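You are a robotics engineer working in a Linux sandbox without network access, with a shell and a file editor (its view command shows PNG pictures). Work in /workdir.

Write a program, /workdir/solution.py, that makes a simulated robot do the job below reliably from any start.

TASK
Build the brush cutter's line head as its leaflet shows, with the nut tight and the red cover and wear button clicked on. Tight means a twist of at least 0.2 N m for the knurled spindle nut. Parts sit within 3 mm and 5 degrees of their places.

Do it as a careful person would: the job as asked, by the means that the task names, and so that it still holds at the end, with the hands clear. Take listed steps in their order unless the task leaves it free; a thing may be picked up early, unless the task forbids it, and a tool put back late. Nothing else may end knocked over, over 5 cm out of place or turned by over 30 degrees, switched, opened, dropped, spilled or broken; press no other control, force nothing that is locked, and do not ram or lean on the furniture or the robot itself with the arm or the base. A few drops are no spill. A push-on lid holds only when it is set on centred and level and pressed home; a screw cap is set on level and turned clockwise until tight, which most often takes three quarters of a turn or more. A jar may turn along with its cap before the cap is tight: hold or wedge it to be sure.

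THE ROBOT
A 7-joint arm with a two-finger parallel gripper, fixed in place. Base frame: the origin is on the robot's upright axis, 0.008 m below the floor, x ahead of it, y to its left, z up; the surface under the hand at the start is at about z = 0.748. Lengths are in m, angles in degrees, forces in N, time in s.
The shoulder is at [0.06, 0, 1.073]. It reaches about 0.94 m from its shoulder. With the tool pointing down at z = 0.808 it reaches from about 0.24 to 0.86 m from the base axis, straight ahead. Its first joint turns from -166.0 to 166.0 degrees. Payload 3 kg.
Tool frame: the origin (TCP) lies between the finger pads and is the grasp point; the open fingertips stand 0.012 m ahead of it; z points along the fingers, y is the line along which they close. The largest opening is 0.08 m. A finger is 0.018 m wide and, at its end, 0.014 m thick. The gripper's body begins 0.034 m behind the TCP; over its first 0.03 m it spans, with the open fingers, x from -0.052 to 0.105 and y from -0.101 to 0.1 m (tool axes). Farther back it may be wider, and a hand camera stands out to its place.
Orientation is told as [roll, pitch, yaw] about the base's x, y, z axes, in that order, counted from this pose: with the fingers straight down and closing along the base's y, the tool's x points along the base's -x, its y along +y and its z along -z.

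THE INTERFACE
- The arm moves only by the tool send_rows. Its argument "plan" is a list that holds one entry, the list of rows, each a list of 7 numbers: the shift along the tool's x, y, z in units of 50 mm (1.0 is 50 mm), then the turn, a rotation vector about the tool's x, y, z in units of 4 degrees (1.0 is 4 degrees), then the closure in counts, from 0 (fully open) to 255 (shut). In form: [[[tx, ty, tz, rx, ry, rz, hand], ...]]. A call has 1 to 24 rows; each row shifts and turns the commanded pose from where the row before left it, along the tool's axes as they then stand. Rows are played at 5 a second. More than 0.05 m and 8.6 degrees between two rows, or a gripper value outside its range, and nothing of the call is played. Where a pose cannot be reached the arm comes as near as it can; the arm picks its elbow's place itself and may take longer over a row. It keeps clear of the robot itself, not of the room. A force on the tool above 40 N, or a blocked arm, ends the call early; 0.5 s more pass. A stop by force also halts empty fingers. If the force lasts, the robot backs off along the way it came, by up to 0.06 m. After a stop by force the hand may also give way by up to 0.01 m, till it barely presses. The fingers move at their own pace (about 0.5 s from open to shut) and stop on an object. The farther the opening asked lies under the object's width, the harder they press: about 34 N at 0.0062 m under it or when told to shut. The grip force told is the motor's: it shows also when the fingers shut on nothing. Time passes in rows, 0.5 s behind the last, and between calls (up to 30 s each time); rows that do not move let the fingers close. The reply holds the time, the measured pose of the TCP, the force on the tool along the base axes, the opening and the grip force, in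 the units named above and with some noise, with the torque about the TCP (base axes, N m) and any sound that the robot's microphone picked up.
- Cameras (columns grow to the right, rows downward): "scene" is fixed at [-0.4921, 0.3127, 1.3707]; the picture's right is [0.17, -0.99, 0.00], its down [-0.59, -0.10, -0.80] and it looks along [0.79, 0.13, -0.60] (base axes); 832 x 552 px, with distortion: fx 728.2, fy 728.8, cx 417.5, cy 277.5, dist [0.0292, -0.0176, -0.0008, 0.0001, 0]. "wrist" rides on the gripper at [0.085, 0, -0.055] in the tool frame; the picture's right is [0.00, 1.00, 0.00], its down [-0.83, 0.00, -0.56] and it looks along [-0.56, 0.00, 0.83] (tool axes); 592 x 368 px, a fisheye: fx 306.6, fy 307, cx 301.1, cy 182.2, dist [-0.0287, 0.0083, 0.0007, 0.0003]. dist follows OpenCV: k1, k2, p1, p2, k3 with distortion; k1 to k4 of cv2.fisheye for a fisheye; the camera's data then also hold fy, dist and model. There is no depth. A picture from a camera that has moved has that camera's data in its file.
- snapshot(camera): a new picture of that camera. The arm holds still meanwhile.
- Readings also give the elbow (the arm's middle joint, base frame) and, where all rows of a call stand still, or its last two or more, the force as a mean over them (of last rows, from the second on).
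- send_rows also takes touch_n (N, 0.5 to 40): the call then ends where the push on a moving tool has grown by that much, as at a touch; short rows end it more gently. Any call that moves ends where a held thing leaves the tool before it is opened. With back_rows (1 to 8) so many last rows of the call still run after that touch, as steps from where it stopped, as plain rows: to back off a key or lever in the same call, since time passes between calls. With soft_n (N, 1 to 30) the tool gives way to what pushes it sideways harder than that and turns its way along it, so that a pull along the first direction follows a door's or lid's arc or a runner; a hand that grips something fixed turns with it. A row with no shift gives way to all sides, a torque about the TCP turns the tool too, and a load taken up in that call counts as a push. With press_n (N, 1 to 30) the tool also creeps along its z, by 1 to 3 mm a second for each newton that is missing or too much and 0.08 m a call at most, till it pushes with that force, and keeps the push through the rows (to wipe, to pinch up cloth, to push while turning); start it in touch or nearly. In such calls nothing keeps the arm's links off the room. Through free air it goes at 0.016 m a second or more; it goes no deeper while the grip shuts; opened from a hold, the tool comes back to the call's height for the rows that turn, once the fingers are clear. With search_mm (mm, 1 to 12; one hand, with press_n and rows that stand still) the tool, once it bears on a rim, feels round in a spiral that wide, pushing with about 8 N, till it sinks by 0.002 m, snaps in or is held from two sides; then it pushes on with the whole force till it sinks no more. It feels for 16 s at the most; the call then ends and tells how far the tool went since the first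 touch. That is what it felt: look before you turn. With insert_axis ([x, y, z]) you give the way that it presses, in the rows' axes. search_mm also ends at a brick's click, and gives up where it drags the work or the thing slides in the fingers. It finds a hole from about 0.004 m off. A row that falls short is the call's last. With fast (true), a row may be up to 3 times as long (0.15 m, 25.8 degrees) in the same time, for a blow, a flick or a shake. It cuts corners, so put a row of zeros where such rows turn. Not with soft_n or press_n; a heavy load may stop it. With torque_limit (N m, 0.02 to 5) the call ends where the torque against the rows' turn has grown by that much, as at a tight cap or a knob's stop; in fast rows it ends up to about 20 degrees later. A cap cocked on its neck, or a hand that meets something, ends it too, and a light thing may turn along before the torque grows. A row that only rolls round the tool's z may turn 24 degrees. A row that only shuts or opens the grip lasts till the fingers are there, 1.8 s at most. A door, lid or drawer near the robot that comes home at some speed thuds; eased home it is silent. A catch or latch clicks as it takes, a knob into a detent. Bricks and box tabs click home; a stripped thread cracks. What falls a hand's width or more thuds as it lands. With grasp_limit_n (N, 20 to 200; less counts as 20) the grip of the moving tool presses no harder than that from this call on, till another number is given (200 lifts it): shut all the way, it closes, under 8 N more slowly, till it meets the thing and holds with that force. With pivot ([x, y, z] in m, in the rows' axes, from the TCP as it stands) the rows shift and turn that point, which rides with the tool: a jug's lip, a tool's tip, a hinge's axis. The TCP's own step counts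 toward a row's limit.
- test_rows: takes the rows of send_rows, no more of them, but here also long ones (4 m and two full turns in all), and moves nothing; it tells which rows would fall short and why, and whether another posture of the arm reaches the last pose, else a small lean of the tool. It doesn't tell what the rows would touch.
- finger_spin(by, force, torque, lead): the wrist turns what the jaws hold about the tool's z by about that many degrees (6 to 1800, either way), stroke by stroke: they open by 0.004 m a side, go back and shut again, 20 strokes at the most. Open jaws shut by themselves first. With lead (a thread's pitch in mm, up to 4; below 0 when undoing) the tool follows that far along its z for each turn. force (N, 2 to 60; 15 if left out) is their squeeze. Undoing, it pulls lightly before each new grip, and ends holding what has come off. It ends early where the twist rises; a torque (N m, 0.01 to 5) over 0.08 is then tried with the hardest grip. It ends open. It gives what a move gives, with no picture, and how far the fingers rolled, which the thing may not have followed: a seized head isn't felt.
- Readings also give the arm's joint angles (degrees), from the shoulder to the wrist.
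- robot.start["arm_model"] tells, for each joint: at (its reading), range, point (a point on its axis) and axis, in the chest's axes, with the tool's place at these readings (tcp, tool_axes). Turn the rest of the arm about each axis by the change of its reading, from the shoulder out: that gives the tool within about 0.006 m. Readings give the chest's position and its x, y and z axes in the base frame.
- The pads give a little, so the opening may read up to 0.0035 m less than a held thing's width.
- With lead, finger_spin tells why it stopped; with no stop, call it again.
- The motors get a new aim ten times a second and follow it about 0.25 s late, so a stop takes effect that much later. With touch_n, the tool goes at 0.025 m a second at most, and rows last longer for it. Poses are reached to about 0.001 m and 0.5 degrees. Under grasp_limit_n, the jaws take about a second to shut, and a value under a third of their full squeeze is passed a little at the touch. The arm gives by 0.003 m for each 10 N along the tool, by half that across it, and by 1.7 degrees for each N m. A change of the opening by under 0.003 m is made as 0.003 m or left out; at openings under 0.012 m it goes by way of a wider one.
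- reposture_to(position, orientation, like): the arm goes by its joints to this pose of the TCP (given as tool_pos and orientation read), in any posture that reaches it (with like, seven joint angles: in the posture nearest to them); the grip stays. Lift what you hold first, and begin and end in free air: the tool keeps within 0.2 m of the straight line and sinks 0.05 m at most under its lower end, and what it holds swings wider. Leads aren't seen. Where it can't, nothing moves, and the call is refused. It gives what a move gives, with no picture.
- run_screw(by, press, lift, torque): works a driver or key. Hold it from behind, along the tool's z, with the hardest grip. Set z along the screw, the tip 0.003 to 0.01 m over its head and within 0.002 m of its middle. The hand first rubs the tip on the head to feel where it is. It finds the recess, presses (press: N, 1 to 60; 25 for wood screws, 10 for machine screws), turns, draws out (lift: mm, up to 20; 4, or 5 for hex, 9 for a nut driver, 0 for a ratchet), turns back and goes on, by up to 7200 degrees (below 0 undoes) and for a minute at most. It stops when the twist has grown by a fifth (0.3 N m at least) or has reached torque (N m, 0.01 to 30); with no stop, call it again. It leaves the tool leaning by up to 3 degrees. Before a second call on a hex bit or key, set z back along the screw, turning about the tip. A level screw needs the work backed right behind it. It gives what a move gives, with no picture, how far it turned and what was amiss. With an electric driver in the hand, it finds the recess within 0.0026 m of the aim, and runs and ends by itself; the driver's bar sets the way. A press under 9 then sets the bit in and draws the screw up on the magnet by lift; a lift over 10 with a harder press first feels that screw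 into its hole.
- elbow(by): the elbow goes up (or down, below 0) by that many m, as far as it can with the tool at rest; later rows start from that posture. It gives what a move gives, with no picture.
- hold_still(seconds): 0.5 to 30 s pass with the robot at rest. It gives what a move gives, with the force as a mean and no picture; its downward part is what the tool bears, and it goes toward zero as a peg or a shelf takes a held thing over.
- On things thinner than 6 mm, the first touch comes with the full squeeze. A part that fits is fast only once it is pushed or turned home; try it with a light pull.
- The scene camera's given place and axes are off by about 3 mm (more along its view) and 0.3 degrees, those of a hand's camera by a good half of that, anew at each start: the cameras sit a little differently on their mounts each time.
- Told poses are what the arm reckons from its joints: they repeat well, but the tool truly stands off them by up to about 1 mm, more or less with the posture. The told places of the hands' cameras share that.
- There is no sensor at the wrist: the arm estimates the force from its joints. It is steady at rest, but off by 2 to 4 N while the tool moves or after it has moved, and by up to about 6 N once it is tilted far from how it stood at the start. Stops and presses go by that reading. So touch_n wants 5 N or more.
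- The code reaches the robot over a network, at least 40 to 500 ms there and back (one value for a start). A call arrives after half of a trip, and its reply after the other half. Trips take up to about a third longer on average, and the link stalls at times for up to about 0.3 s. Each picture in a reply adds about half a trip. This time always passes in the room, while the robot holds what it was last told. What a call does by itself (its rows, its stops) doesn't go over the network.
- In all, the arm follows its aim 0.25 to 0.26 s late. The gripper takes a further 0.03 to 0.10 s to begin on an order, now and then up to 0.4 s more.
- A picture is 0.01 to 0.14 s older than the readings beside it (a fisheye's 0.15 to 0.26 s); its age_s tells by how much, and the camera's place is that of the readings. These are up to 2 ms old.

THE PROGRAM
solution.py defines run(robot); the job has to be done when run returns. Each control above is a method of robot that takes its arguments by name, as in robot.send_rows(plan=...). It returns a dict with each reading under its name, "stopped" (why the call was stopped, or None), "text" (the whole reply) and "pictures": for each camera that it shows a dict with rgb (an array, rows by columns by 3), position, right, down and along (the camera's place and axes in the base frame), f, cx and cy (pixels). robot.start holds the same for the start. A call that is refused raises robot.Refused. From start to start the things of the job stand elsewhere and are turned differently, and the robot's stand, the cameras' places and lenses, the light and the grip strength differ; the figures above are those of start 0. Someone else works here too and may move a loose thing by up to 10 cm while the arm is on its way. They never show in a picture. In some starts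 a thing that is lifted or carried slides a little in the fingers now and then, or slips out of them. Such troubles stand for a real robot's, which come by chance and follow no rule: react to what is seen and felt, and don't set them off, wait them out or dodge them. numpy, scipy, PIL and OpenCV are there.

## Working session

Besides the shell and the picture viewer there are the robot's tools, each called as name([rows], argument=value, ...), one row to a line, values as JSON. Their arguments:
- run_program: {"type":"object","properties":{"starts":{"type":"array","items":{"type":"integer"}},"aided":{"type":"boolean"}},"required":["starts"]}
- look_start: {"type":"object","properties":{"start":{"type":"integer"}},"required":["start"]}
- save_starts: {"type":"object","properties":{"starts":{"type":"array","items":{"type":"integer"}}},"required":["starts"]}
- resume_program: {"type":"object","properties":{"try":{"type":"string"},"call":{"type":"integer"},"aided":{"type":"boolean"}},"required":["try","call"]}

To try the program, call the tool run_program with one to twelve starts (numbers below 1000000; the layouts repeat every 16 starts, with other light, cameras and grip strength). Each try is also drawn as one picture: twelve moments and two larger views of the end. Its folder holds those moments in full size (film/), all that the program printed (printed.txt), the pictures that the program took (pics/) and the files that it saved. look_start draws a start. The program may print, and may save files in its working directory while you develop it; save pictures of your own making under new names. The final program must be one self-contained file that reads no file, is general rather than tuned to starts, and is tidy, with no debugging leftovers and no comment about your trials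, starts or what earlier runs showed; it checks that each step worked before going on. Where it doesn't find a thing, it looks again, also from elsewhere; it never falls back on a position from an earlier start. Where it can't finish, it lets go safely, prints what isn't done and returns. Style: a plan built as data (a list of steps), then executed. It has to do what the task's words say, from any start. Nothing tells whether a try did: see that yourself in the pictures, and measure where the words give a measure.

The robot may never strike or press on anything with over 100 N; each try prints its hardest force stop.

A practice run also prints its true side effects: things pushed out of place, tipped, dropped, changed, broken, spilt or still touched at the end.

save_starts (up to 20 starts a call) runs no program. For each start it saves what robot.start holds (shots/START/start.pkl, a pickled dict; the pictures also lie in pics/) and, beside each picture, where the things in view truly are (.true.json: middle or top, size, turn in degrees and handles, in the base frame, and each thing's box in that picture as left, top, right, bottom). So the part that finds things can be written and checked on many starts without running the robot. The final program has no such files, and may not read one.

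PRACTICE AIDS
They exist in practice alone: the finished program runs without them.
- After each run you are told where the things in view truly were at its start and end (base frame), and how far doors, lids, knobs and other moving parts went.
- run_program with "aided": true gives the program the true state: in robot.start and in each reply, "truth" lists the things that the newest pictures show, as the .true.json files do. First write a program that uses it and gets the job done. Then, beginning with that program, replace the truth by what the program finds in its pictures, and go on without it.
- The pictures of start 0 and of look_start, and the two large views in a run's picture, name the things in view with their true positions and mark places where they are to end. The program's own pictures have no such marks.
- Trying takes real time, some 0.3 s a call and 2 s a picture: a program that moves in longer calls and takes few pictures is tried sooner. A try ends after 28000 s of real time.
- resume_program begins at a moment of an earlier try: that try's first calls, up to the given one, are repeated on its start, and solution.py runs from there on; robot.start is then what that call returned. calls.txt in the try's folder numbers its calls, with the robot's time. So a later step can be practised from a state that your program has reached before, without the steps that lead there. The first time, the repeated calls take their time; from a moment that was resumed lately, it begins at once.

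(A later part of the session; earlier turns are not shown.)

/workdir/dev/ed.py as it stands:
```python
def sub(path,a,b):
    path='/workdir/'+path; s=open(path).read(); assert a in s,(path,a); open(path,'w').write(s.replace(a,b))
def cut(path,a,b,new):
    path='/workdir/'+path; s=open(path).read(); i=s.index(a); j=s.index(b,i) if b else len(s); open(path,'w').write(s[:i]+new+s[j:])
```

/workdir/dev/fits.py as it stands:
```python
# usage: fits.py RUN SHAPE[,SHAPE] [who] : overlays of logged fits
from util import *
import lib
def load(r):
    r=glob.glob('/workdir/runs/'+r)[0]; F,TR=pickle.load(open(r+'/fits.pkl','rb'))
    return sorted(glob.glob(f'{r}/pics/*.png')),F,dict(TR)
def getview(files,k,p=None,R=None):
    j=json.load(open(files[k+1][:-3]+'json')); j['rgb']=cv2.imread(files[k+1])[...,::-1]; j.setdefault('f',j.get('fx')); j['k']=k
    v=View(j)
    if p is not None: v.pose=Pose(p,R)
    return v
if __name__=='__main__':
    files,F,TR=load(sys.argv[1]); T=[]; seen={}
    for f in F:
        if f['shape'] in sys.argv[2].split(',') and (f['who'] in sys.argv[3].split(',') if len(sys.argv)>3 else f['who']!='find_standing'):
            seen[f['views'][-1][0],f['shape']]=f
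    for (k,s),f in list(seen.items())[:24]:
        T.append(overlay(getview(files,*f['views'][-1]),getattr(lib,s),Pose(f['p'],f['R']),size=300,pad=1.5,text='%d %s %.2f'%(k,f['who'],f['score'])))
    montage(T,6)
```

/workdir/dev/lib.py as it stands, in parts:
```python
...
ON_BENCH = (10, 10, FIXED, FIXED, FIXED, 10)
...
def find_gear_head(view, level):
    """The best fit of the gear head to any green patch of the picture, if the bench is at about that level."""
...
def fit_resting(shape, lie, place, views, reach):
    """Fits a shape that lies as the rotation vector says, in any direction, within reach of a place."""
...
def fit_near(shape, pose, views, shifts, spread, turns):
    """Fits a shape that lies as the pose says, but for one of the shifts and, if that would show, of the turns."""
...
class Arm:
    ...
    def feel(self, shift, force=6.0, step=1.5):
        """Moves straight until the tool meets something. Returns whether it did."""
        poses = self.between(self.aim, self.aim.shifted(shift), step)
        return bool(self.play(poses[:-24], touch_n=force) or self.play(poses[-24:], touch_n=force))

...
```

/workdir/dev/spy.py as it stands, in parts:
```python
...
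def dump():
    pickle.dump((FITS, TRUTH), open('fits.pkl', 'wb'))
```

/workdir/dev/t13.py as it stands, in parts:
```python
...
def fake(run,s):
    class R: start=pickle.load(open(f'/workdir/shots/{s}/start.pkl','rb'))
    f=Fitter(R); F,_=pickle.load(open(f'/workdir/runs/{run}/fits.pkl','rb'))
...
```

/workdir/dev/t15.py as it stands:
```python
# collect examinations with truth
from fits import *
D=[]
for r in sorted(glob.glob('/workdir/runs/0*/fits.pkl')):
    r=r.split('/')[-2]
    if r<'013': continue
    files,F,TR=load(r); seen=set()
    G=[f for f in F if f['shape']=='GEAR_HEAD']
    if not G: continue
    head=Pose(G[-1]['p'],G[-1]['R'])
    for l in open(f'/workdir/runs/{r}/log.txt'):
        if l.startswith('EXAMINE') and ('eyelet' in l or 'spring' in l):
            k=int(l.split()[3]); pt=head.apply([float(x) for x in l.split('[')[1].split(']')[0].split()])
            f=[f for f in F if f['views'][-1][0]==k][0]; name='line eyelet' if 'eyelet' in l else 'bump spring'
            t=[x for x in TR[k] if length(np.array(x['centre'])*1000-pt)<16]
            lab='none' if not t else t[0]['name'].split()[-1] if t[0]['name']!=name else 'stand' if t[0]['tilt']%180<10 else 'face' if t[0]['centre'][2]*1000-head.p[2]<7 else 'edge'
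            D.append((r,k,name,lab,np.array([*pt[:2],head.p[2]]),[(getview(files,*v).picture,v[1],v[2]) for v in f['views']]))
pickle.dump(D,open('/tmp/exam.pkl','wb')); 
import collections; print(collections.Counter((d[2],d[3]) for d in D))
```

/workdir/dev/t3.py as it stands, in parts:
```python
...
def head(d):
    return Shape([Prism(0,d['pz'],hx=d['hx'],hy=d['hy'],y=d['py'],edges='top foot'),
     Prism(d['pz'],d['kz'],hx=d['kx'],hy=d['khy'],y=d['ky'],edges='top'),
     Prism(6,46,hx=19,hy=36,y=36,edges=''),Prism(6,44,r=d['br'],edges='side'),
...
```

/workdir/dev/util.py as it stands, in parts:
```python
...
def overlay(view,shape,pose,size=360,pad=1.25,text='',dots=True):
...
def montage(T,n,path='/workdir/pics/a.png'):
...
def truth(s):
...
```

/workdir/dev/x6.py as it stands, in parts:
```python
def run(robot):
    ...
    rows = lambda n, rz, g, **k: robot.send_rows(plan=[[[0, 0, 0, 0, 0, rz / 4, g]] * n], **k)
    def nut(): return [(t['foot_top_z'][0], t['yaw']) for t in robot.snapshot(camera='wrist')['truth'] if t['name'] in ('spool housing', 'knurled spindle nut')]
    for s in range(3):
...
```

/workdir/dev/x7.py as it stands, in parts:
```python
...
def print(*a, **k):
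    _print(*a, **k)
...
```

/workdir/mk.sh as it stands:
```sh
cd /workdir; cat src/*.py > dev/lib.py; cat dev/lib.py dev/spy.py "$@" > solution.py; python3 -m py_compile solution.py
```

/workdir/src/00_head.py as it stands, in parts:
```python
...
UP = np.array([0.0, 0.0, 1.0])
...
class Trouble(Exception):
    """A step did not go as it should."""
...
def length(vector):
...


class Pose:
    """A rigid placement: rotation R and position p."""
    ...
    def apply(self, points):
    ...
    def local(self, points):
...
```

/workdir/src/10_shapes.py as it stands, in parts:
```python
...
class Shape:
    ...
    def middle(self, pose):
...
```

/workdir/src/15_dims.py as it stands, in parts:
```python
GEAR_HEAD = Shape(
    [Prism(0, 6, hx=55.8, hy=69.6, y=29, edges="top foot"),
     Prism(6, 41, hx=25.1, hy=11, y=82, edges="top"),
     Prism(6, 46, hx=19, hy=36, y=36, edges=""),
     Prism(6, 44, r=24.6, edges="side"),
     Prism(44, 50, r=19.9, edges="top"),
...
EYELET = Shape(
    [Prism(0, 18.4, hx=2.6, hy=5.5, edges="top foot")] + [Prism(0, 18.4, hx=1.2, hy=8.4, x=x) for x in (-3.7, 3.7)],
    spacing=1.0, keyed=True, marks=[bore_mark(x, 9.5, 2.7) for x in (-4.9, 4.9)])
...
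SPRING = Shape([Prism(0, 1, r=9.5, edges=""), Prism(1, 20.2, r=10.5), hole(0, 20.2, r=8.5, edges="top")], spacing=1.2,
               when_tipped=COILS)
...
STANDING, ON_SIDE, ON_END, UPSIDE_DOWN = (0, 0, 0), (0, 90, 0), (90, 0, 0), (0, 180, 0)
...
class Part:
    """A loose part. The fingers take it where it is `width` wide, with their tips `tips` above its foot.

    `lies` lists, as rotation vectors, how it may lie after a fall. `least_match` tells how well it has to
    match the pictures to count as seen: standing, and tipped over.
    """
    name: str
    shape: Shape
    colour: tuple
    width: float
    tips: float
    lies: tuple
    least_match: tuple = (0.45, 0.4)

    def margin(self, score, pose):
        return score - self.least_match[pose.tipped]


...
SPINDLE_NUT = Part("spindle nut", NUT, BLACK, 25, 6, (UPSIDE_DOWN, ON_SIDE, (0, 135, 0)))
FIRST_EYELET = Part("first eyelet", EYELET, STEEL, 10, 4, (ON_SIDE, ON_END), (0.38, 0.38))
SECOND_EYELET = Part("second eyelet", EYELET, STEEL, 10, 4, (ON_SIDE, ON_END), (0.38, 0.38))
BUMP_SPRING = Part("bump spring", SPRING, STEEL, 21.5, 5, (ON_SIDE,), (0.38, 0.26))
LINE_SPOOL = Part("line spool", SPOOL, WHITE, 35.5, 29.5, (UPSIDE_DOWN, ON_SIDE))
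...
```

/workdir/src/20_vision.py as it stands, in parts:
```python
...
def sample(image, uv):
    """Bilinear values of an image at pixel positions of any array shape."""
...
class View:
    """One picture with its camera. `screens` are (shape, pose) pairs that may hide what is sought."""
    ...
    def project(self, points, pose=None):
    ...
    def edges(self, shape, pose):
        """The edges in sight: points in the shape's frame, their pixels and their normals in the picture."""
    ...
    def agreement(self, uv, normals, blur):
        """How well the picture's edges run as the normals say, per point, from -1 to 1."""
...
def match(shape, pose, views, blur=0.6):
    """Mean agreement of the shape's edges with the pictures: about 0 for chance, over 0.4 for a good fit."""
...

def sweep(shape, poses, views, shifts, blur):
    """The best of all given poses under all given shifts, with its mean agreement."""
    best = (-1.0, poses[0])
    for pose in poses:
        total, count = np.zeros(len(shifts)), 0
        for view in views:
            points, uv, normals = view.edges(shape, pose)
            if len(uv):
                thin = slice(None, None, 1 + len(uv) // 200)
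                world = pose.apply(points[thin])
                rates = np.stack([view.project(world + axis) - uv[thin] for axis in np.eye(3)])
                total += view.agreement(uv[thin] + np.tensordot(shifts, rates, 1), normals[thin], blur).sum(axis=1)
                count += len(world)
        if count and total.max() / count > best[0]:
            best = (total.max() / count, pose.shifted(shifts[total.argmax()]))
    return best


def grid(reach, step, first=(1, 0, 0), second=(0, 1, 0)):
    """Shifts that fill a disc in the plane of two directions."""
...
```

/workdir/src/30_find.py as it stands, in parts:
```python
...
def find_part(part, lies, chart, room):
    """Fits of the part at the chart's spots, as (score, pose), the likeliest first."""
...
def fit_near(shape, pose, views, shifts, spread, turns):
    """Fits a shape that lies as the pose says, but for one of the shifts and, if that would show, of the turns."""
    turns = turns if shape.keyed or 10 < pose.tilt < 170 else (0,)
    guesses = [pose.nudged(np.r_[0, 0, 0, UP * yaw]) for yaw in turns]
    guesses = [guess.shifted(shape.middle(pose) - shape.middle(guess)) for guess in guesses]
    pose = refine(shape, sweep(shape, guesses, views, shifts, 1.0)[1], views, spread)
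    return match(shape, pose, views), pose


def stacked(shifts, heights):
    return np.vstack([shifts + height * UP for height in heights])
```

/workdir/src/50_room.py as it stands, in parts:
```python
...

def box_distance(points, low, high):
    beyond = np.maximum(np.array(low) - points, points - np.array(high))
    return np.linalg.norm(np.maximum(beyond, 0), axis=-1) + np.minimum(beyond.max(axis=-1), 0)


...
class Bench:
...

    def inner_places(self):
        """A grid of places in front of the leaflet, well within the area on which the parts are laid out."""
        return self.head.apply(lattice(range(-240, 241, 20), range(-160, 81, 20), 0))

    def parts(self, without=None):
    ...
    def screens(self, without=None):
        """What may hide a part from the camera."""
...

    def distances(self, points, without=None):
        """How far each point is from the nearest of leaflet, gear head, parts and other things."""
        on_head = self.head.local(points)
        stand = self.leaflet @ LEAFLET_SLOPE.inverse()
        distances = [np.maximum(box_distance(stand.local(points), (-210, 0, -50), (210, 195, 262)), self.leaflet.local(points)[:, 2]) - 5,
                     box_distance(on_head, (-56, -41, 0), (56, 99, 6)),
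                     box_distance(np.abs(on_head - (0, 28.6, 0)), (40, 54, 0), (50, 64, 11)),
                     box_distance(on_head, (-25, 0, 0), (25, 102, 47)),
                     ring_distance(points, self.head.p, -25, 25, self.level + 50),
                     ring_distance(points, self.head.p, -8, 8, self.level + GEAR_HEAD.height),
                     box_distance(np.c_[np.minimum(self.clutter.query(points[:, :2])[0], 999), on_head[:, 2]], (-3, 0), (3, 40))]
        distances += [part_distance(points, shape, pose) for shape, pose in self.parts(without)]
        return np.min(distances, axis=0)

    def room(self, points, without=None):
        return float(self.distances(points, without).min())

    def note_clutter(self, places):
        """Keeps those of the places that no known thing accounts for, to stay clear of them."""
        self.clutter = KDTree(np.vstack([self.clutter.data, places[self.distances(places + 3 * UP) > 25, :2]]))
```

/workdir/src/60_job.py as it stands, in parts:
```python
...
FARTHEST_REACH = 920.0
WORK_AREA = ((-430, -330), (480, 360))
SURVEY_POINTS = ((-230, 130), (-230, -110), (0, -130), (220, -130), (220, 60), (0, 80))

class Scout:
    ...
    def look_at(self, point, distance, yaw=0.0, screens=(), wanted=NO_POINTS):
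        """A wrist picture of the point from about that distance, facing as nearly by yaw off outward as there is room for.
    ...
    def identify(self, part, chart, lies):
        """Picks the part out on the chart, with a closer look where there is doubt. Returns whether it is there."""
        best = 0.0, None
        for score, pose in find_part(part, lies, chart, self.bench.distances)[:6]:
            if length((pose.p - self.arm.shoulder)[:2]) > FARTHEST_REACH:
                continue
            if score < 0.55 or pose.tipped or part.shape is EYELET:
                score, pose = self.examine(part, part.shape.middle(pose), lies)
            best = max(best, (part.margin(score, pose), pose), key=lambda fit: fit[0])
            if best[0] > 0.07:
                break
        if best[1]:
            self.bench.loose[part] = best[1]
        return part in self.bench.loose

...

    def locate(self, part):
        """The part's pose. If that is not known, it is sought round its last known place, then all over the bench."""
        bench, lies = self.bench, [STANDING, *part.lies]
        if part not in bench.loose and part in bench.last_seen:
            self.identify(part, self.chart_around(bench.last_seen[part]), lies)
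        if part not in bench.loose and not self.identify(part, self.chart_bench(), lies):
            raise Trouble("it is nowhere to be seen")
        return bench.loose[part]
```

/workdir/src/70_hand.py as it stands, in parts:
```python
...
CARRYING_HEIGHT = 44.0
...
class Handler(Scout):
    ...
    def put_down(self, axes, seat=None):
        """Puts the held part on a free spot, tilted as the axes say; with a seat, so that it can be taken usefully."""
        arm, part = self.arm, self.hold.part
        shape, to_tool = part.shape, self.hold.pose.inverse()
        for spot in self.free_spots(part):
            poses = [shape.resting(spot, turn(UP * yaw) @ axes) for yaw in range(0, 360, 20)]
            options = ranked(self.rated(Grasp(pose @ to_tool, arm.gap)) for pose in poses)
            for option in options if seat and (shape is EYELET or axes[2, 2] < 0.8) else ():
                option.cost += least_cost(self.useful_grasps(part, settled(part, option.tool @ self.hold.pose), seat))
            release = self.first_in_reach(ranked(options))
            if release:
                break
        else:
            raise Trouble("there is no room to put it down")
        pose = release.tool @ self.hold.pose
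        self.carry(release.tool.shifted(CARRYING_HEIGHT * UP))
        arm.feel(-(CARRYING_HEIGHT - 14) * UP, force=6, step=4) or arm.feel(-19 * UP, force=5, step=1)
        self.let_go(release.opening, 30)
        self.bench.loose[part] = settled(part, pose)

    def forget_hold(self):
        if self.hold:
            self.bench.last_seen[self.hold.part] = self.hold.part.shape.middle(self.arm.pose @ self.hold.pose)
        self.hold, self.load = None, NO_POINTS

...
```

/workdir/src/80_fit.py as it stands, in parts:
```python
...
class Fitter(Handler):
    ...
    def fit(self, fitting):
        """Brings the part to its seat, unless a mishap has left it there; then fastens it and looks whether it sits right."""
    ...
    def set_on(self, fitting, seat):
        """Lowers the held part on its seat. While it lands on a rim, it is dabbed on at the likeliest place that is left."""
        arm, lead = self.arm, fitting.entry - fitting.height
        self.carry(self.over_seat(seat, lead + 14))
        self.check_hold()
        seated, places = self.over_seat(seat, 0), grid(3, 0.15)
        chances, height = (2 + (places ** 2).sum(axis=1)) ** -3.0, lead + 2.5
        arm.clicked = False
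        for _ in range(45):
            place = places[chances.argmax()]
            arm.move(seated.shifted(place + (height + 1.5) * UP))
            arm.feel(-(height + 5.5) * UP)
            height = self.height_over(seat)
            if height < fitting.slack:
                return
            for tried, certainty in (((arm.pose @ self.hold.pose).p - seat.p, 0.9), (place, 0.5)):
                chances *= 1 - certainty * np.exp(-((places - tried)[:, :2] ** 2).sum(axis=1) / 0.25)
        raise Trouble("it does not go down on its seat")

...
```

```bash
cd /workdir; grep -h "^head" runs/0{19,21}*/log.txt; grep "^head" runs/0*_start1/log.txt; grep -E "INSPECT|twist 0" runs/021_start1/log.txt; awk '/slip 101/{n=40} n>0{print; n--}' runs/021_start1/log.txt | cut -c1-140; cd dev; python3 - <<'E'
from fits import *
files,F,TR=load('021_start1'); T=[]
G=[f for f in F if f['shape']=='GEAR_HEAD'][-9:]
for f in G: T.append(overlay(getview(files,*f['views'][-1]),GEAR_HEAD,Pose(f['p'],f['R']),size=330,pad=.55,text='%d %.2f'%(f['views'][-1][0],f['score'])))
for k in (99,100,101):
    f=[f for f in F if f['views'][-1][0]==k and f['shape']=='EYELET']
    if f: f=f[-1]; T.append(overlay(getview(files,*f['views'][-1]),EYELET,Pose(f['p'],f['R']),size=330,pad=1.6,text='%d %s %.2f'%(k,f['who'],f['score'])))
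montage(T,4)
E
```

```text
head [ 225.28 -525.84  732.2 ] -134.9 [ 2.08 -0.43  4.52 -0.12  0.09  0.18]
head [256.96 529.99 744.4 ] 0.1 [-2.    2.08 -1.73  0.2   0.18 -0.04]
head [613.06 313.72 735.5 ] -46.9 [-2.92  1.29  0.03 -0.09  0.14  0.08]
head [226.57 585.1  743.1 ] -0.7 [-0.18  1.85  3.35  0.13 -0.01  0.06]
head [687.56 316.14 735.7 ] -40.5 [-1.56  0.1  -3.2   0.02  0.08  0.06]
head [553.96 386.78 730.7 ] -39.6 [-1.95 -0.01  1.6   0.04 -0.1  -0.01]
head [304.57 519.73 732.4 ] -4.9 [-0.96  1.47 -2.9   0.14  0.11  0.13]
head [295.11 577.76 733.6 ] -3.5 [-0.94  1.67 -3.38  0.    0.11  0.13]
head [497.85 278.51 742.5 ] -42.4 [ 1.29 -1.04  0.02 -0.12 -0.46  0.03]
head [ 225.32 -525.84  732.1 ] -134.9 [ 2.22 -0.25  4.51 -0.06  0.04  0.12]
head [687.35 316.17 735.5 ] -40.4 [-1.7   0.44 -3.    0.09  0.14  0.06]
head [654.08 340.31 739.5 ] -47.2 [-0.36  1.89 -1.39  0.11  0.03  0.02]
head [326.17 578.48 737.2 ] -0.7 [-1.2   0.7   0.09  0.26  0.1   0.17]
head [258.28 528.71 741.1 ] -0.1 [-2.11  1.09  0.35 -0.14  0.04  0.15]
head [515.46 344.76 736.2 ] -40.8 [ 1.01  1.26 -1.19  0.12  0.07  0.  ]
head [602.   264.73 731.1 ] -50.0 [-0.87 -0.89 -2.6  -0.01 -0.05  0.14]
runs/009_start1/log.txt:head [497.75 278.51 742.5 ] -42.17889542280206 [ 0.1  -0.52 -1.06 -0.02 -0.1  -0.02]
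runs/013_start1/log.txt:head [497.72 278.4  742.5 ] -42.4 [ 1.25 -0.87  0.1  -0.06 -0.47  0.05]
runs/015_start1/log.txt:head [497.64 278.34 742.5 ] -42.4 [ 1.55 -0.8   0.48 -0.03 -0.5   0.01]
runs/018_start1/log.txt:head [497.82 278.48 742.5 ] -42.4 [ 1.26 -0.93 -0.04 -0.08 -0.45  0.02]
runs/021_start1/log.txt:head [497.85 278.51 742.5 ] -42.4 [ 1.29 -1.04  0.02 -0.12 -0.46  0.03]
INSPECT grass cup 0.69 [-0.57 -0.21 -1.07] -0.1 true (array([-1. , -0.2,  0.7]), 0)
INSPECT drive plate 0.84 [-0.69 -0.54  0.23] -0.2 true (array([-1. , -0.2,  0.8]), 0)
INSPECT spool housing 0.80 [-0.51 -0.95 -0.55] -0.3 true (array([-0.3, -0.9,  1. ]), 0)
  twist 0.37
INSPECT spindle nut 0.68 [-0.62 -0.66 -0.74] 0.0 true (array([-0.3, -0.9,  1.1]), 0)
INSPECT spool housing 0.79 [-0.45 -0.74 -0.54] -0.6 true (array([-0.3, -0.9,  1. ]), 0)
INSPECT first eyelet 0.66 [-0.03 -0.43 -0.75] 0.7 true (array([-0.2, -0.7,  0.8]), 0)
INSPECT second eyelet 0.60 [0.08 1.22 0.39] -1.1 true (array([-0.2,  1. ,  0.8]), 180)
INSPECT bump spring 0.69 [-0.61 -1.24  0.3 ] -0.0 true (array([-1. , -1.6,  1.4]), 0)
INSPECT line spool 0.72 [-0.6   0.12 -0.41] -0.1 true (array([-1. , -0.2,  0.7]), 0)
INSPECT bump knob 0.69 [-0.01  0.72 -0.33] -0.0 true (array([-0.2,  0.5, -0.5]), 0)
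INSPECT spool cover 0.83 [-0.2  -0.85 -0.81] -0.1 true (array([-0.3, -0.9,  0.7]), 0)
INSPECT wear button 0.74 [-0.63  0.18 -0.56] -0.1 true (array([-1. , -0.2, -0. ]), 0)
  slip 101 0.76 [-0.57  0.4   0.24 -0.   -0.04  0.  ] true [-0.4  0.9 -0.4] 0
#435 775s  plan=2 [464.6, 308.7, 864.2] [-0.2, 0.1, 47.1] F [-2.1, 0.4, 0.5] Tz 0.03 g 9.4 39
#436 777s  plan=19 touch_n=6.0 [464.8, 309.0, 859.8] [-0.2, 0.1, 47.1] F [-0.6, 0.3, 1.7] Tz -0.03 g 9.4 39 stopped in row 6: touch
  over 20.5 [-0.23  0.  ]
#437 778s  plan=2 [465.0, 309.0, 860.8] [-0.2, 0.1, 47.1] F [-0.8, 0.7, 0.9] Tz -0.09 g 9.4 39
#438 779s  plan=18 touch_n=6.0 [465.1, 309.1, 859.8] [-0.2, 0.1, 47.1] F [-0.5, -0.1, 0.9] Tz -0.07 g 9.4 39 stopped in row 4: touch
  over 20.5 [-0.08  0.28]
#439 780s  plan=2 [464.9, 308.2, 860.7] [-0.2, 0.1, 47.1] F [-0.7, 0.5, 0.4] Tz -0.15 g 9.4 39
#440 782s  plan=18 touch_n=6.0 [465.2, 308.3, 859.9] [-0.2, 0.1, 47.1] F [-1.5, 0.2, 1.3] Tz -0.05 g 9.4 38 stopped in row 4: touch
  over 20.6 [ 0.54 -0.24]
#441 783s  plan=2 [464.1, 308.7, 860.9] [0.2, 0.3, 47.6] F [-0.4, 0.7, 0.6] Tz -0.07 g 9.4 38
#442 784s  plan=18 touch_n=6.0 [464.2, 308.7, 859.7] [0.2, 0.3, 47.6] F [-0.6, 0.4, 1.3] Tz -0.04 g 9.4 39 stopped in row 4: touch
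  over 20.4 [-0.58 -0.68]
#443 785s  plan=2 [466.3, 309.0, 860.7] [-0.2, 0.2, 47.2] F [-1.4, -0.7, 1.8] Tz -0.11 g 9.4 39
#444 787s  plan=18 touch_n=6.0 [466.5, 309.2, 859.6] [-0.1, 0.2, 47.2] F [-1.5, -0.4, 2.7] Tz -0.02 g 9.4 39 stopped in row 5: touch
  over 20.3 [0.85 1.28]
#445 788s  plan=2 [464.9, 309.5, 861.0] [-0.1, 0.1, 47.2] F [-1.0, 0.3, 1.9] Tz -0.1 g 9.4 39
#446 789s  plan=18 touch_n=6.0 [465.1, 309.4, 859.6] [-0.1, 0.1, 47.2] F [-1.4, 0.0, 2.8] Tz -0.03 g 9.4 38 stopped in row 4: touch
  over 20.3 [-0.31  0.5 ]
#447 790s  plan=2 [463.8, 309.7, 861.0] [-0.1, 0.1, 47.2] F [-1.0, 0.6, 2.7] Tz -0.05 g 9.4 39
#448 791s  plan=18 touch_n=6.0 [463.9, 309.8, 859.5] [-0.1, 0.1, 47.2] F [-1.1, 0.5, 3.2] Tz 0.08 g 9.4 39 stopped in row 4: touch
  over 20.2 [-1.47 -0.02]
#449 792s  plan=2 [466.4, 308.1, 861.0] [-0.1, 0.1, 47.2] F [-0.3, 0.5, 1.7] Tz -0.09 g 9.4 38
#450 794s  plan=18 touch_n=6.0 [466.5, 308.1, 859.4] [-0.1, 0.1, 47.2] F [-0.9, 0.3, 2.9] Tz -0.03 g 9.4 39 stopped in row 3: touch
  over 20.1 [1.6 0.5]
#451 795s  plan=2 [464.8, 307.5, 861.0] [-0.1, 0.1, 47.2] F [-1.0, 1.2, 3.2] Tz -0.08 g 9.4 39
#452 796s  plan=18 touch_n=6.0 [464.7, 307.8, 859.5] [-0.1, 0.2, 47.2] F [-1.4, 1.2, 3.4] Tz -0.03 g 9.4 39 stopped in row 5: touch
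  over 20.2 [ 0.48 -0.97]
#453 797s  plan=2 [465.5, 310.1, 861.6] [-0.1, 0.1, 47.2] F [-0.7, 0.5, 2.5] Tz -0.17 g 9.4 39
#454 799s  plan=18 touch_n=6.0 [465.5, 310.1, 859.4] [-0.1, 0.2, 47.2] F [-1.4, 0.1, 3.0] Tz -0.17 g 9.4 39 stopped in row 5: touch
  over 20.1 [-0.5   1.26]
#455 800s  plan=2 [466.0, 307.9, 861.6] [-0.1, 0.1, 47.2] F [-1.3, 0.3, 1.4] Tz -0.18 g 9.4 39
#456 801s  plan=18 touch_n=6.0 [465.9, 307.9, 859.6] [-0.1, 0.1, 47.2] F [-1.9, 0.5, 1.7] Tz -0.16 g 9.4 39 stopped in row 4: touch
  over 20.3 [ 1.29 -0.05]
#457 802s  plan=2 [464.0, 308.5, 860.5] [-0.1, 0.1, 47.2] F [-1.5, 0.5, 0.9] Tz -0.15 g 9.4 39
#458 804s  plan=18 touch_n=6.0 [464.0, 308.8, 859.3] [-0.1, 0.2, 47.2] F [-1.0, 0.3, 1.8] Tz -0.1 g 9.4 38 stopped in row 3: touch
  over 20.0 [-0.71 -0.72]
#459 805s  plan=2 [465.5, 308.6, 860.9] [-0.1, 0.2, 47.2] F [-0.9, 0.1, 2.1] Tz -0.16 g 9.4 39
#460 806s  plan=18 touch_n=6.0 [465.7, 308.9, 859.5] [-0.1, 0.2, 47.2] F [-0.7, 0.2, 3.1] Tz -0.1 g 9.4 39 stopped in row 4: touch
  over 20.2 [0.47 0.51]
```

View /workdir/pics/a.png

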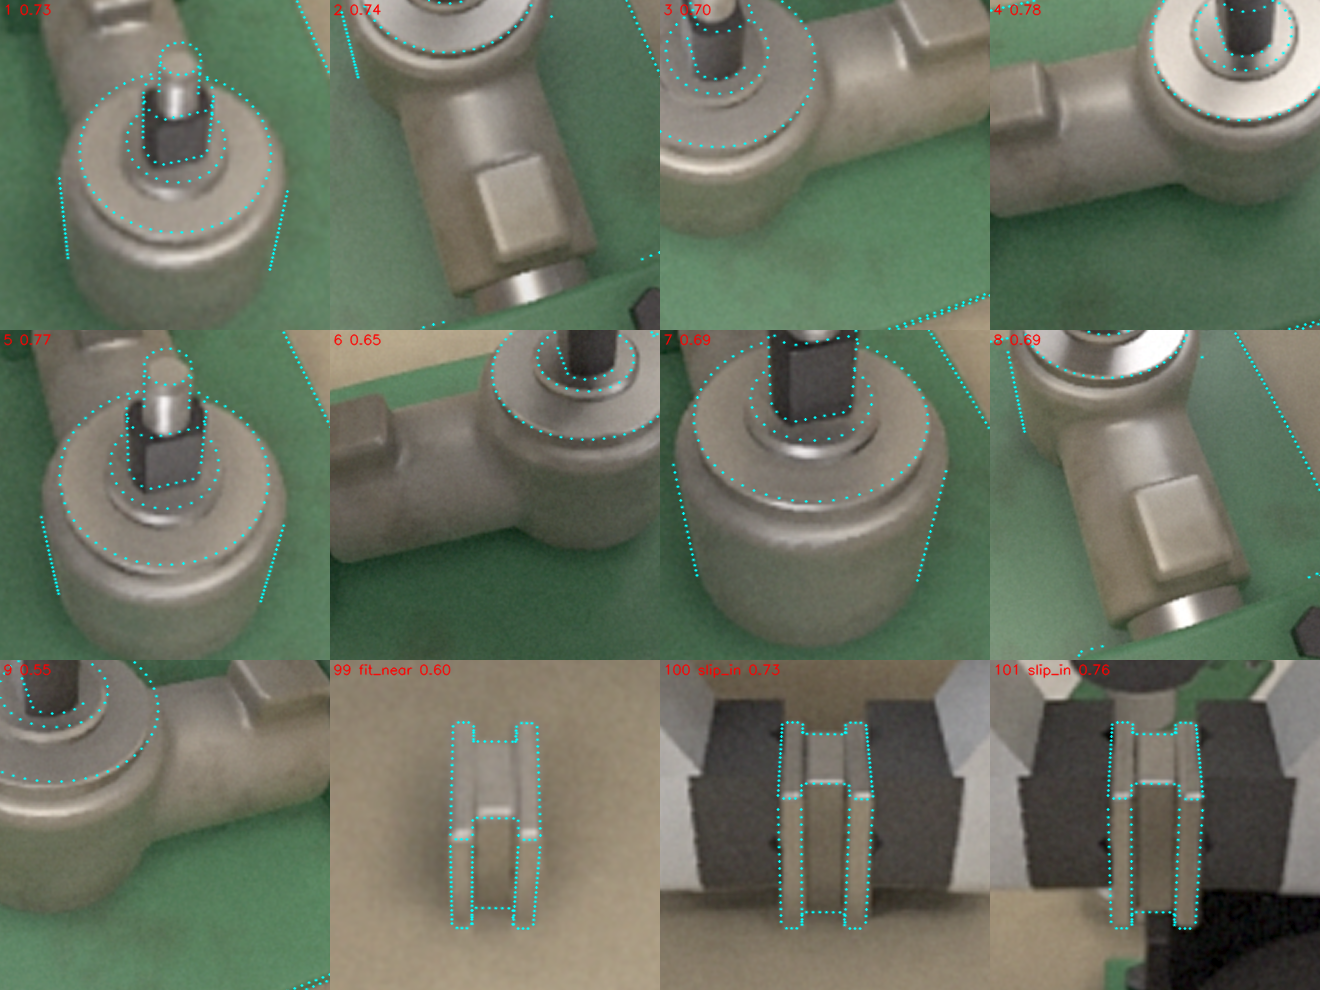

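```bash
cd /workdir/dev; python3 - <<'E'
from ed import *
sub('dev/t15.py',"[(getview(files,*v).picture,v[1],v[2]) for v in f['views']]","[(getview(files,*v).picture,v[1],v[2]) for v in (VV[k-1],VV[k])]")
sub('dev/t15.py',"    head=Pose(","    VV={v[0]:v for f in F for v in f['views']}\n    head=Pose(")
sub('dev/t15.py',"            D.append(","            if r=='020_start13' and k>40: lab='face' if k==43 else 'edge'\n            D.append(")
E
python3 t15.py; cat > t21.py <<'E'
from util import *
from multiprocessing import Pool
D=pickle.load(open('/tmp/exam.pkl','rb'))
def views(d):
    V=[]
    for pic,p,R in d[5]: v=View(pic); v.pose=Pose(p,R); V.append(v)
    return V
def one(d):
    part=FIRST_EYELET if 'eyelet' in d[2] else BUMP_SPRING; S=part.shape; V=views(d); best=None
    for lie in (STANDING,*part.lies):
        pose=fit_resting(S,lie,d[4],V,10); F=[fit_near(S,pose,[v],grid(2,.4),ON_BENCH,(-6,-3,0,3,6)) for v in V]
        sc=np.mean([f[0] for f in F])
        if best is None or sc>best[0]: best=(sc,pose,F)
    sc,pose,F=best; an=[];ring=[]
    for v,(s,p) in zip(V,F):
        _,uv,n=v.edges(S,p)
        if not len(uv): an.append(0); ring.append(9); continue
        a=v.agreement(uv,n,.6); M=(n.T*a)@n; N=n.T@n
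        an.append(np.linalg.eigvals(np.linalg.solve(N,M)).real.min())
        t=np.radians(np.arange(0,360,6)); c=np.array([*S.middle(p)[:2],d[4][2]])
        ar=sample(v.tone,v.project(c+30*np.c_[np.cos(t),np.sin(t),0*t]))
        ring.append(length(np.percentile(ar,80,axis=0)-np.percentile(ar,20,axis=0)))
    return part.margin(sc,pose),sc,np.mean(an),min(ring),F
R=Pool(2).map(one,D)
pickle.dump(R,open('/tmp/r21.pkl','wb'))
for name in ('line eyelet','bump spring'):
  for l in sorted({d[3] for d in D if d[2]==name}):
    A=np.array([r[:4] for r,d in zip(R,D) if d[3]==l and d[2]==name]); print(name,l,len(A),'min',A.min(0),'med',np.median(A,0),'max',A.max(0))
T=[]
for r,d in sorted([(r,d) for r,d in zip(R,D) if d[3] not in('stand','face','edge')],key=lambda x:-x[0][0])[:18]:
    T.append(overlay(views(d)[0],EYELET if 'eye' in d[2] else SPRING,r[4][0][1],size=210,pad=3,text='%.2f %.2f %.2f %s'%(r[1],r[2],r[3],d[0][1:3]+d[0][8:])))
montage(T,6)
E
python3 t21.py
```

```text
Counter({('line eyelet', 'stand'): 100, ('line eyelet', 'none'): 79, ('bump spring', 'none'): 35, ('bump spring', 'stand'): 34, ('line eyelet', 'edge'): 21, ('line eyelet', 'face'): 15, ('bump spring', 'edge'): 10, ('bump spring', 'housing'): 4, ('bump spring', 'eyelet'): 4, ('bump spring', 'head'): 2})
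line eyelet edge 21 min [0.02 0.4  0.25 0.1 ] med [0.04 0.42 0.27 0.16] max [0.13 0.51 0.36 0.25]
line eyelet face 15 min [0.16 0.54 0.43 0.08] med [0.28 0.66 0.6  0.17] max [0.32 0.7  0.64 0.2 ]
line eyelet none 79 min [-0.36  0.02 -0.18  0.06] med [-0.19  0.19 -0.04  0.31] max [0.18 0.56 0.23 1.46]
line eyelet stand 100 min [0.09 0.47 0.39 0.06] med [0.16 0.54 0.47 0.19] max [0.34 0.72 0.61 0.82]
bump spring edge 10 min [0.04 0.3  0.14 0.04] med [0.06 0.32 0.19 0.09] max [0.12 0.38 0.25 0.13]
bump spring eyelet 4 min [-0.2   0.17  0.03  0.06] med [-0.09  0.18  0.08  0.16] max [-0.08  0.18  0.12  0.39]
bump spring head 2 min [-0.18  0.2   0.15  0.26] med [-0.13  0.25  0.2   0.45] max [-0.09  0.29  0.25  0.65]
bump spring housing 4 min [-0.29  0.09  0.02  0.24] med [-0.28  0.1   0.02  0.29] max [-0.27  0.11  0.04  0.3 ]
bump spring none 35 min [-0.31  0.02 -0.19  0.13] med [-0.23  0.1   0.02  0.26] max [-0.06  0.3   0.15  1.04]
bump spring stand 34 min [0.12 0.5  0.45 0.1 ] med [0.18 0.56 0.51 0.19] max [0.26 0.64 0.62 0.47]
```

View /workdir/pics/a.png

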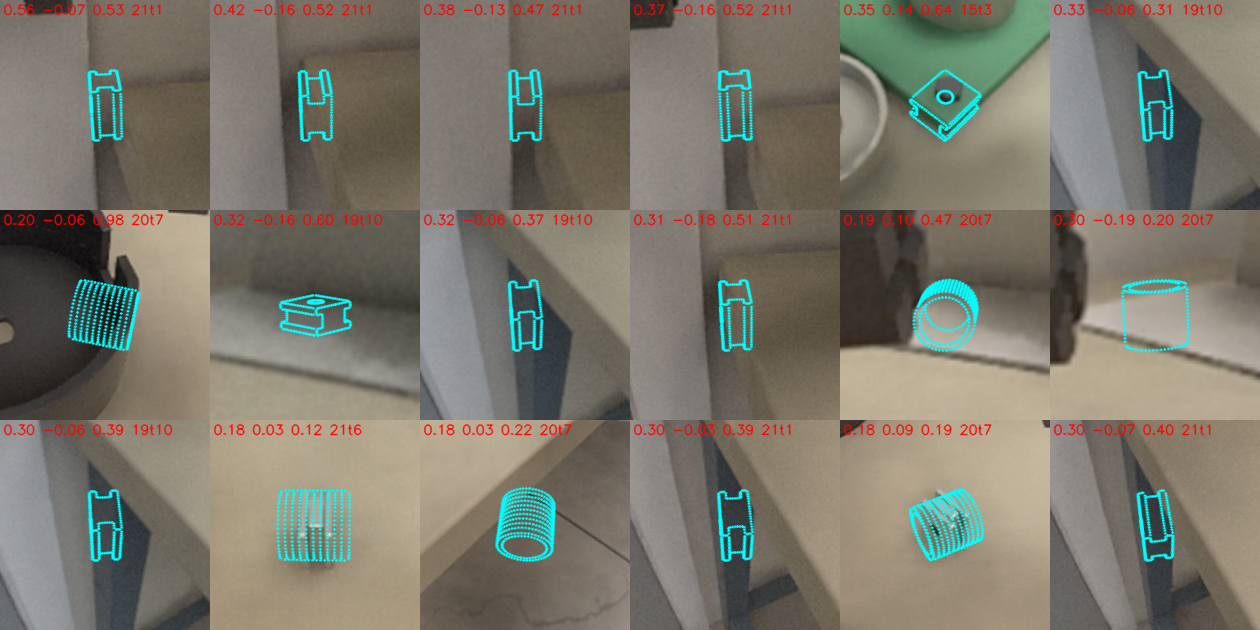

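```bash
cd /workdir/dev; python3 - <<'E'
from util import *
T=[]
for s in range(16):
    st=pickle.load(open(f'/workdir/shots/{s}/start.pkl','rb')); v=View(st['pictures']['scene'])
    sc,h=find_gear_head(v,truth(s)[0]['foot_top_z'][0]*1000)
    im=v.rgb[...,::-1].copy()
    (x0,y0),(x1,y1)=(-360,-270),(440,310)
    C=np.array([(x0,y0,0),(x1,y0,0),(x1,y1,0),(x0,y1,0),(x0,y0,0)],float)
    cv2.polylines(im,[v.project(h.apply(C)).astype(np.int32)],False,(255,0,255),2)
    cv2.putText(im,str(s),(10,40),0,1.3,(0,0,255),2)
    T.append(cv2.resize(im,(400,266),interpolation=cv2.INTER_AREA))
montage(T,4)
E
```

```text
(no output)
```

View /workdir/pics/a.png

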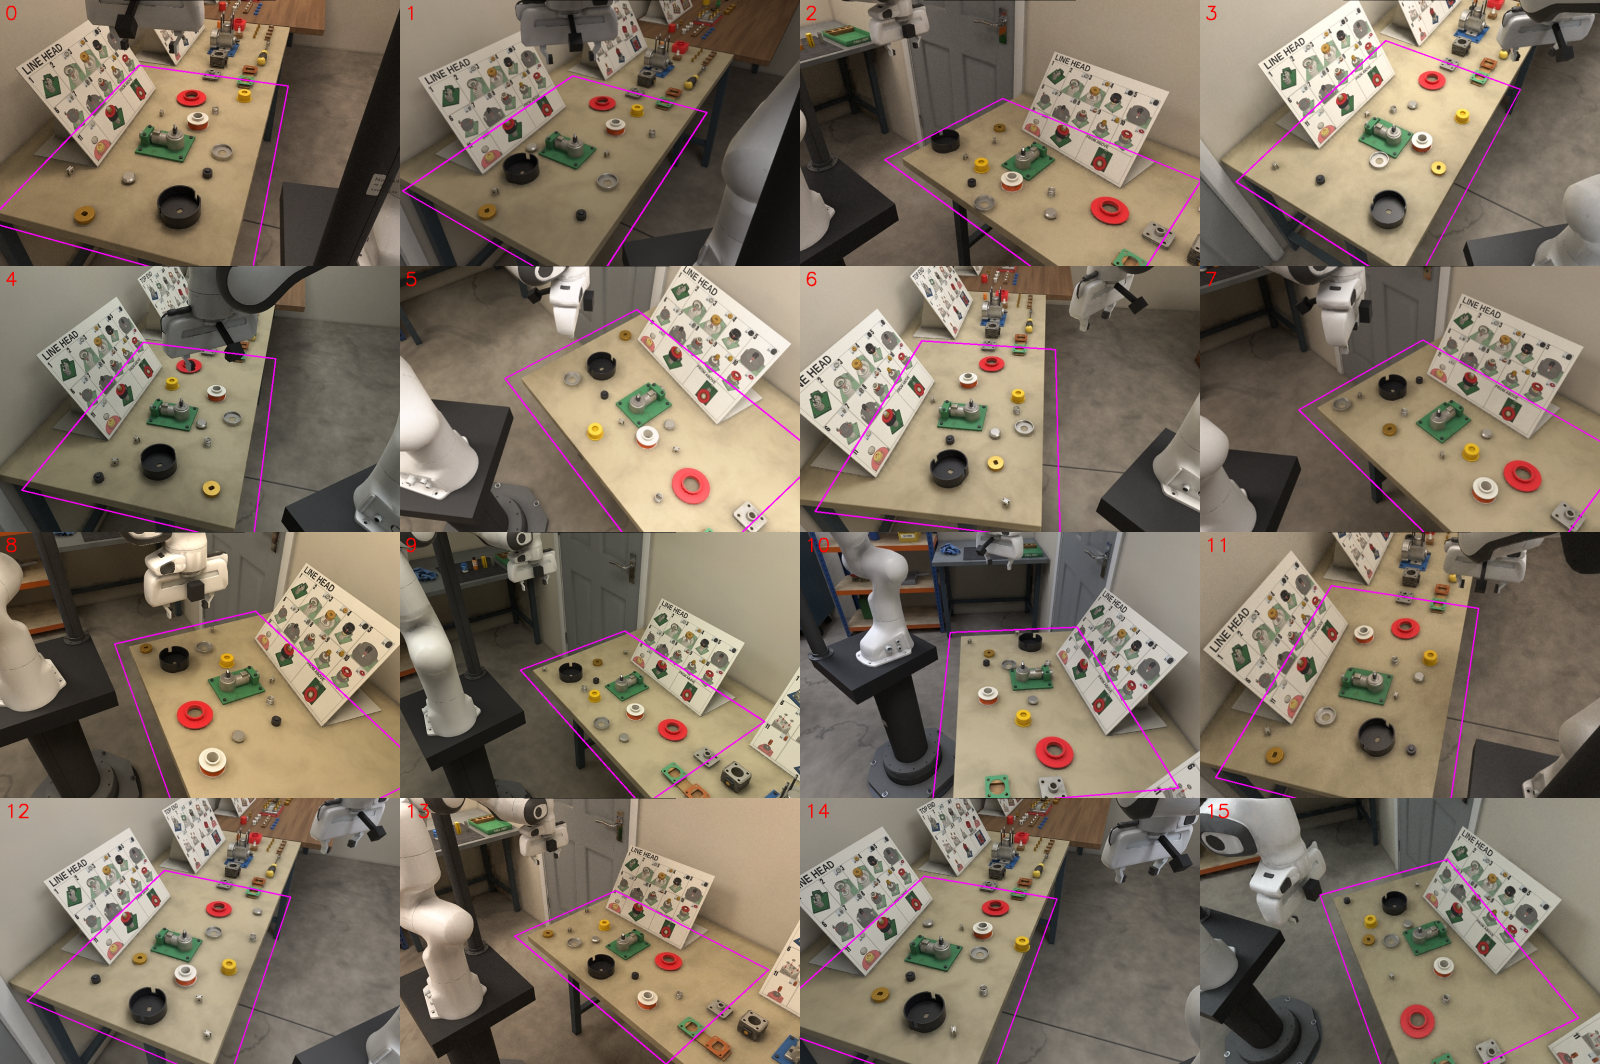

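```bash
cd /workdir/dev && python3 - <<'E'
from ed import *
sub('src/20_vision.py','''def sweep(''','''def weakest_match(shape, pose, view):
    """The match in the direction in which it is poorest; a mere straight line gets about 0."""
    _, uv, normals = view.edges(shape, pose)
    agreement = view.agreement(uv, normals, 0.6) if len(uv) else 0
    return float(np.linalg.eigvals(np.linalg.solve(normals.T @ normals + np.eye(2), normals.T * agreement @ normals)).real.min())


def sweep(''')
sub('src/30_find.py','''    return match(shape, pose, views), pose


def stacked''','''    return min(match(shape, pose, views), 3 * max(weakest_match(shape, pose, view) for view in views)), pose


def stacked''')
sub('src/50_room.py','''    def distances(self, points, without=None):
        """How far each point is from the nearest of leaflet, gear head, parts and other things."""
''','''    def known_distances(self, points, without=None):
        """How far each point is from the nearest of leaflet, wall behind it, gear head and parts."""
''')
sub('src/50_room.py','''                     box_distance(on_head, (-56,''','''                     WALL_BEHIND - on_head[:, 1],
                     box_distance(on_head, (-56,''')
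sub('src/50_room.py',''' GEAR_HEAD.height),
                     box_distance(np.c_[np.minimum(self.clutter.query(points[:, :2])[0], 999), on_head[:, 2]], (-3, 0), (3, 40))]''',''' GEAR_HEAD.height)]''')
sub('src/50_room.py','''    def room(self''','''    def distances(self, points, without=None):
        """How far each point is from the nearest thing of any kind."""
        beside = np.minimum(self.clutter.query(points[:, :2])[0], 999)
        return np.minimum(self.known_distances(points, without), box_distance(np.c_[beside, points[:, 2] - self.level], (-3, 0), (3, 40)))

    def room(self''')
sub('src/50_room.py',''' > 25, :2]]))
''',''' > 25, :2]]))

    def note_part(self, part, pose):
        """Keeps a part that was found, in place of the clutter that it may have been taken for."""
        places = self.clutter.data
        self.clutter = KDTree(places[np.linalg.norm(places - part.shape.middle(pose)[:2], axis=1) > part.shape.radius + 25])
        self.loose[part] = pose
''')
sub('src/50_room.py','''def box_distance''','''WORK_AREA = ((-400, -280), (450, 320))
WALL_BEHIND = 380.0


def box_distance''')
sub('src/50_room.py','''    def inner_places''','''    def in_work_area(self, point):
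        return box_distance(self.head.local(point)[:2], *WORK_AREA) < 0

    def inner_places''')
sub('src/60_job.py','WORK_AREA = ((-430, -330), (480, 360))\n','')
cut('src/60_job.py','''        best = 0.0, None
''','''    def locate(''','''        bench, best = self.bench, (0.0, None)
        fits = [(score, pose) for score, pose in find_part(part, lies, chart, bench.known_distances)
                if bench.in_work_area(pose.p) and length((pose.p - self.arm.shoulder)[:2]) < FARTHEST_REACH]
        for score, pose in fits[:6]:
            if score < 0.55 or pose.tipped or part.shape is EYELET:
                score, pose = self.examine(part, part.shape.middle(pose))
            best = max(best, (part.margin(score, pose), pose), key=lambda fit: fit[0])
            if best[0] > 0.03:
                break
        if best[1]:
            bench.note_part(part, best[1])
        return part in bench.loose

    def examine(self, part, point):
        """How the part, standing or tipped, would best fit what lies at the point, seen closely from two sides."""
        shape, place = part.shape, np.array([*point[:2], self.bench.level])
        views = [self.look_at(point, 130 + shape.radius, yaw, self.bench.screens(), place + 3 * UP + grid(10, 5)) for yaw in (-40, 40)]
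        poses = [fit_resting(shape, lie, place, views, 10) for lie in (STANDING, *part.lies)]
        scores = [np.mean([fit_near(shape, pose, [view], grid(2, 0.4), ON_BENCH, range(-6, 7, 3))[0] for view in views]) for pose in poses]
        return max(scores), poses[np.argmax(scores)]

''')
sub('src/70_hand.py','''        arm.feel(-(CARRYING_HEIGHT - 14) * UP, force=6, step=4) or arm.feel(-19 * UP, force=5, step=1)
''','''        self.lower_to(release.tool)
''')
sub('src/70_hand.py','''    def forget_hold(self''','''    def lower_to(self, tool):
        """Lowers the held part until it meets the bench, which it should with the tool in about that pose."""
        arm = self.arm
        for force in (6, 8, 10):
            if not arm.feel(min(tool.p[2] + 14 - arm.aim.p[2], 0) * UP, force, step=4):
                arm.feel((tool.p[2] - 5 - arm.aim.p[2]) * UP, force - 1, step=1)
            if arm.pose.p[2] < tool.p[2] + 8:
                return
        self.failed_grasps.append(tool)
        raise Trouble("the hand is held up over the bench")

    def forget_hold(self''')
sub('src/80_fit.py','for _ in range(45):','for _ in range(70):')
E
cd ..; sh mk.sh dev/x7.py; cd dev; python3 t21.py
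```

```text
line eyelet edge 21 min [0.02 0.4  0.25 0.1 ] med [0.04 0.42 0.27 0.16] max [0.13 0.51 0.36 0.25]
line eyelet face 15 min [0.16 0.54 0.43 0.08] med [0.28 0.66 0.6  0.17] max [0.32 0.7  0.64 0.2 ]
line eyelet none 79 min [-0.86 -0.48 -0.16  0.07] med [-0.46 -0.08 -0.03  0.29] max [-0.1   0.28  0.23  1.36]
line eyelet stand 100 min [0.09 0.47 0.39 0.06] med [0.16 0.54 0.47 0.19] max [0.34 0.72 0.61 0.82]
bump spring edge 10 min [-0.08  0.18  0.14  0.04] med [0.05 0.31 0.19 0.09] max [0.08 0.34 0.25 0.13]
bump spring eyelet 4 min [-0.27  0.11  0.08  0.07] med [-0.21  0.17  0.09  0.16] max [-0.08  0.18  0.12  0.39]
bump spring head 2 min [-0.09  0.19  0.11  0.24] med [-0.08  0.24  0.18  0.45] max [-0.07  0.29  0.25  0.65]
bump spring housing 4 min [-0.33  0.05  0.03  0.25] med [-0.24  0.07  0.04  0.28] max [-0.19  0.09  0.04  0.3 ]
bump spring none 35 min [-0.41 -0.07 -0.02  0.13] med [-0.29  0.05  0.02  0.28] max [-0.02  0.24  0.15  1.04]
bump spring stand 34 min [0.12 0.5  0.45 0.1 ] med [0.18 0.56 0.51 0.19] max [0.26 0.64 0.62 0.47]
```

```bash
cd /workdir/dev && python3 - <<'E'
from ed import *
sub('src/30_find.py','''    return min(match(shape, pose, views), 3 * max(weakest_match(shape, pose, view) for view in views)), pose

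''','''    return match(shape, pose, views), pose


def strict_match(shape, pose, views):
    """The match after a small refit to each view, which has to hold for edges of all directions."""
    refits = [(fit_near(shape, pose, [view], grid(2, 0.4), ON_BENCH, range(-6, 7, 3)), view) for view in views]
    return np.mean([(score, 3 * weakest_match(shape, refit, view)) for (score, refit), view in refits], axis=0).min()

''')
sub('src/60_job.py','''        scores = [np.mean([fit_near(shape, pose, [view], grid(2, 0.4), ON_BENCH, range(-6, 7, 3))[0] for view in views]) for pose in poses]
        return max(scores), poses[np.argmax(scores)]
''','''        return max(((strict_match(shape, pose, views), pose) for pose in poses), key=lambda fit: fit[0])
''')
sub('src/15_dims.py','(0.38, 0.38)','(0.38, 0.33)')
sub('src/15_dims.py','(0.38, 0.26)','(0.38, 0.25)')
E
cd ..; sh mk.sh dev/x7.py
```

```text
(no output)
```

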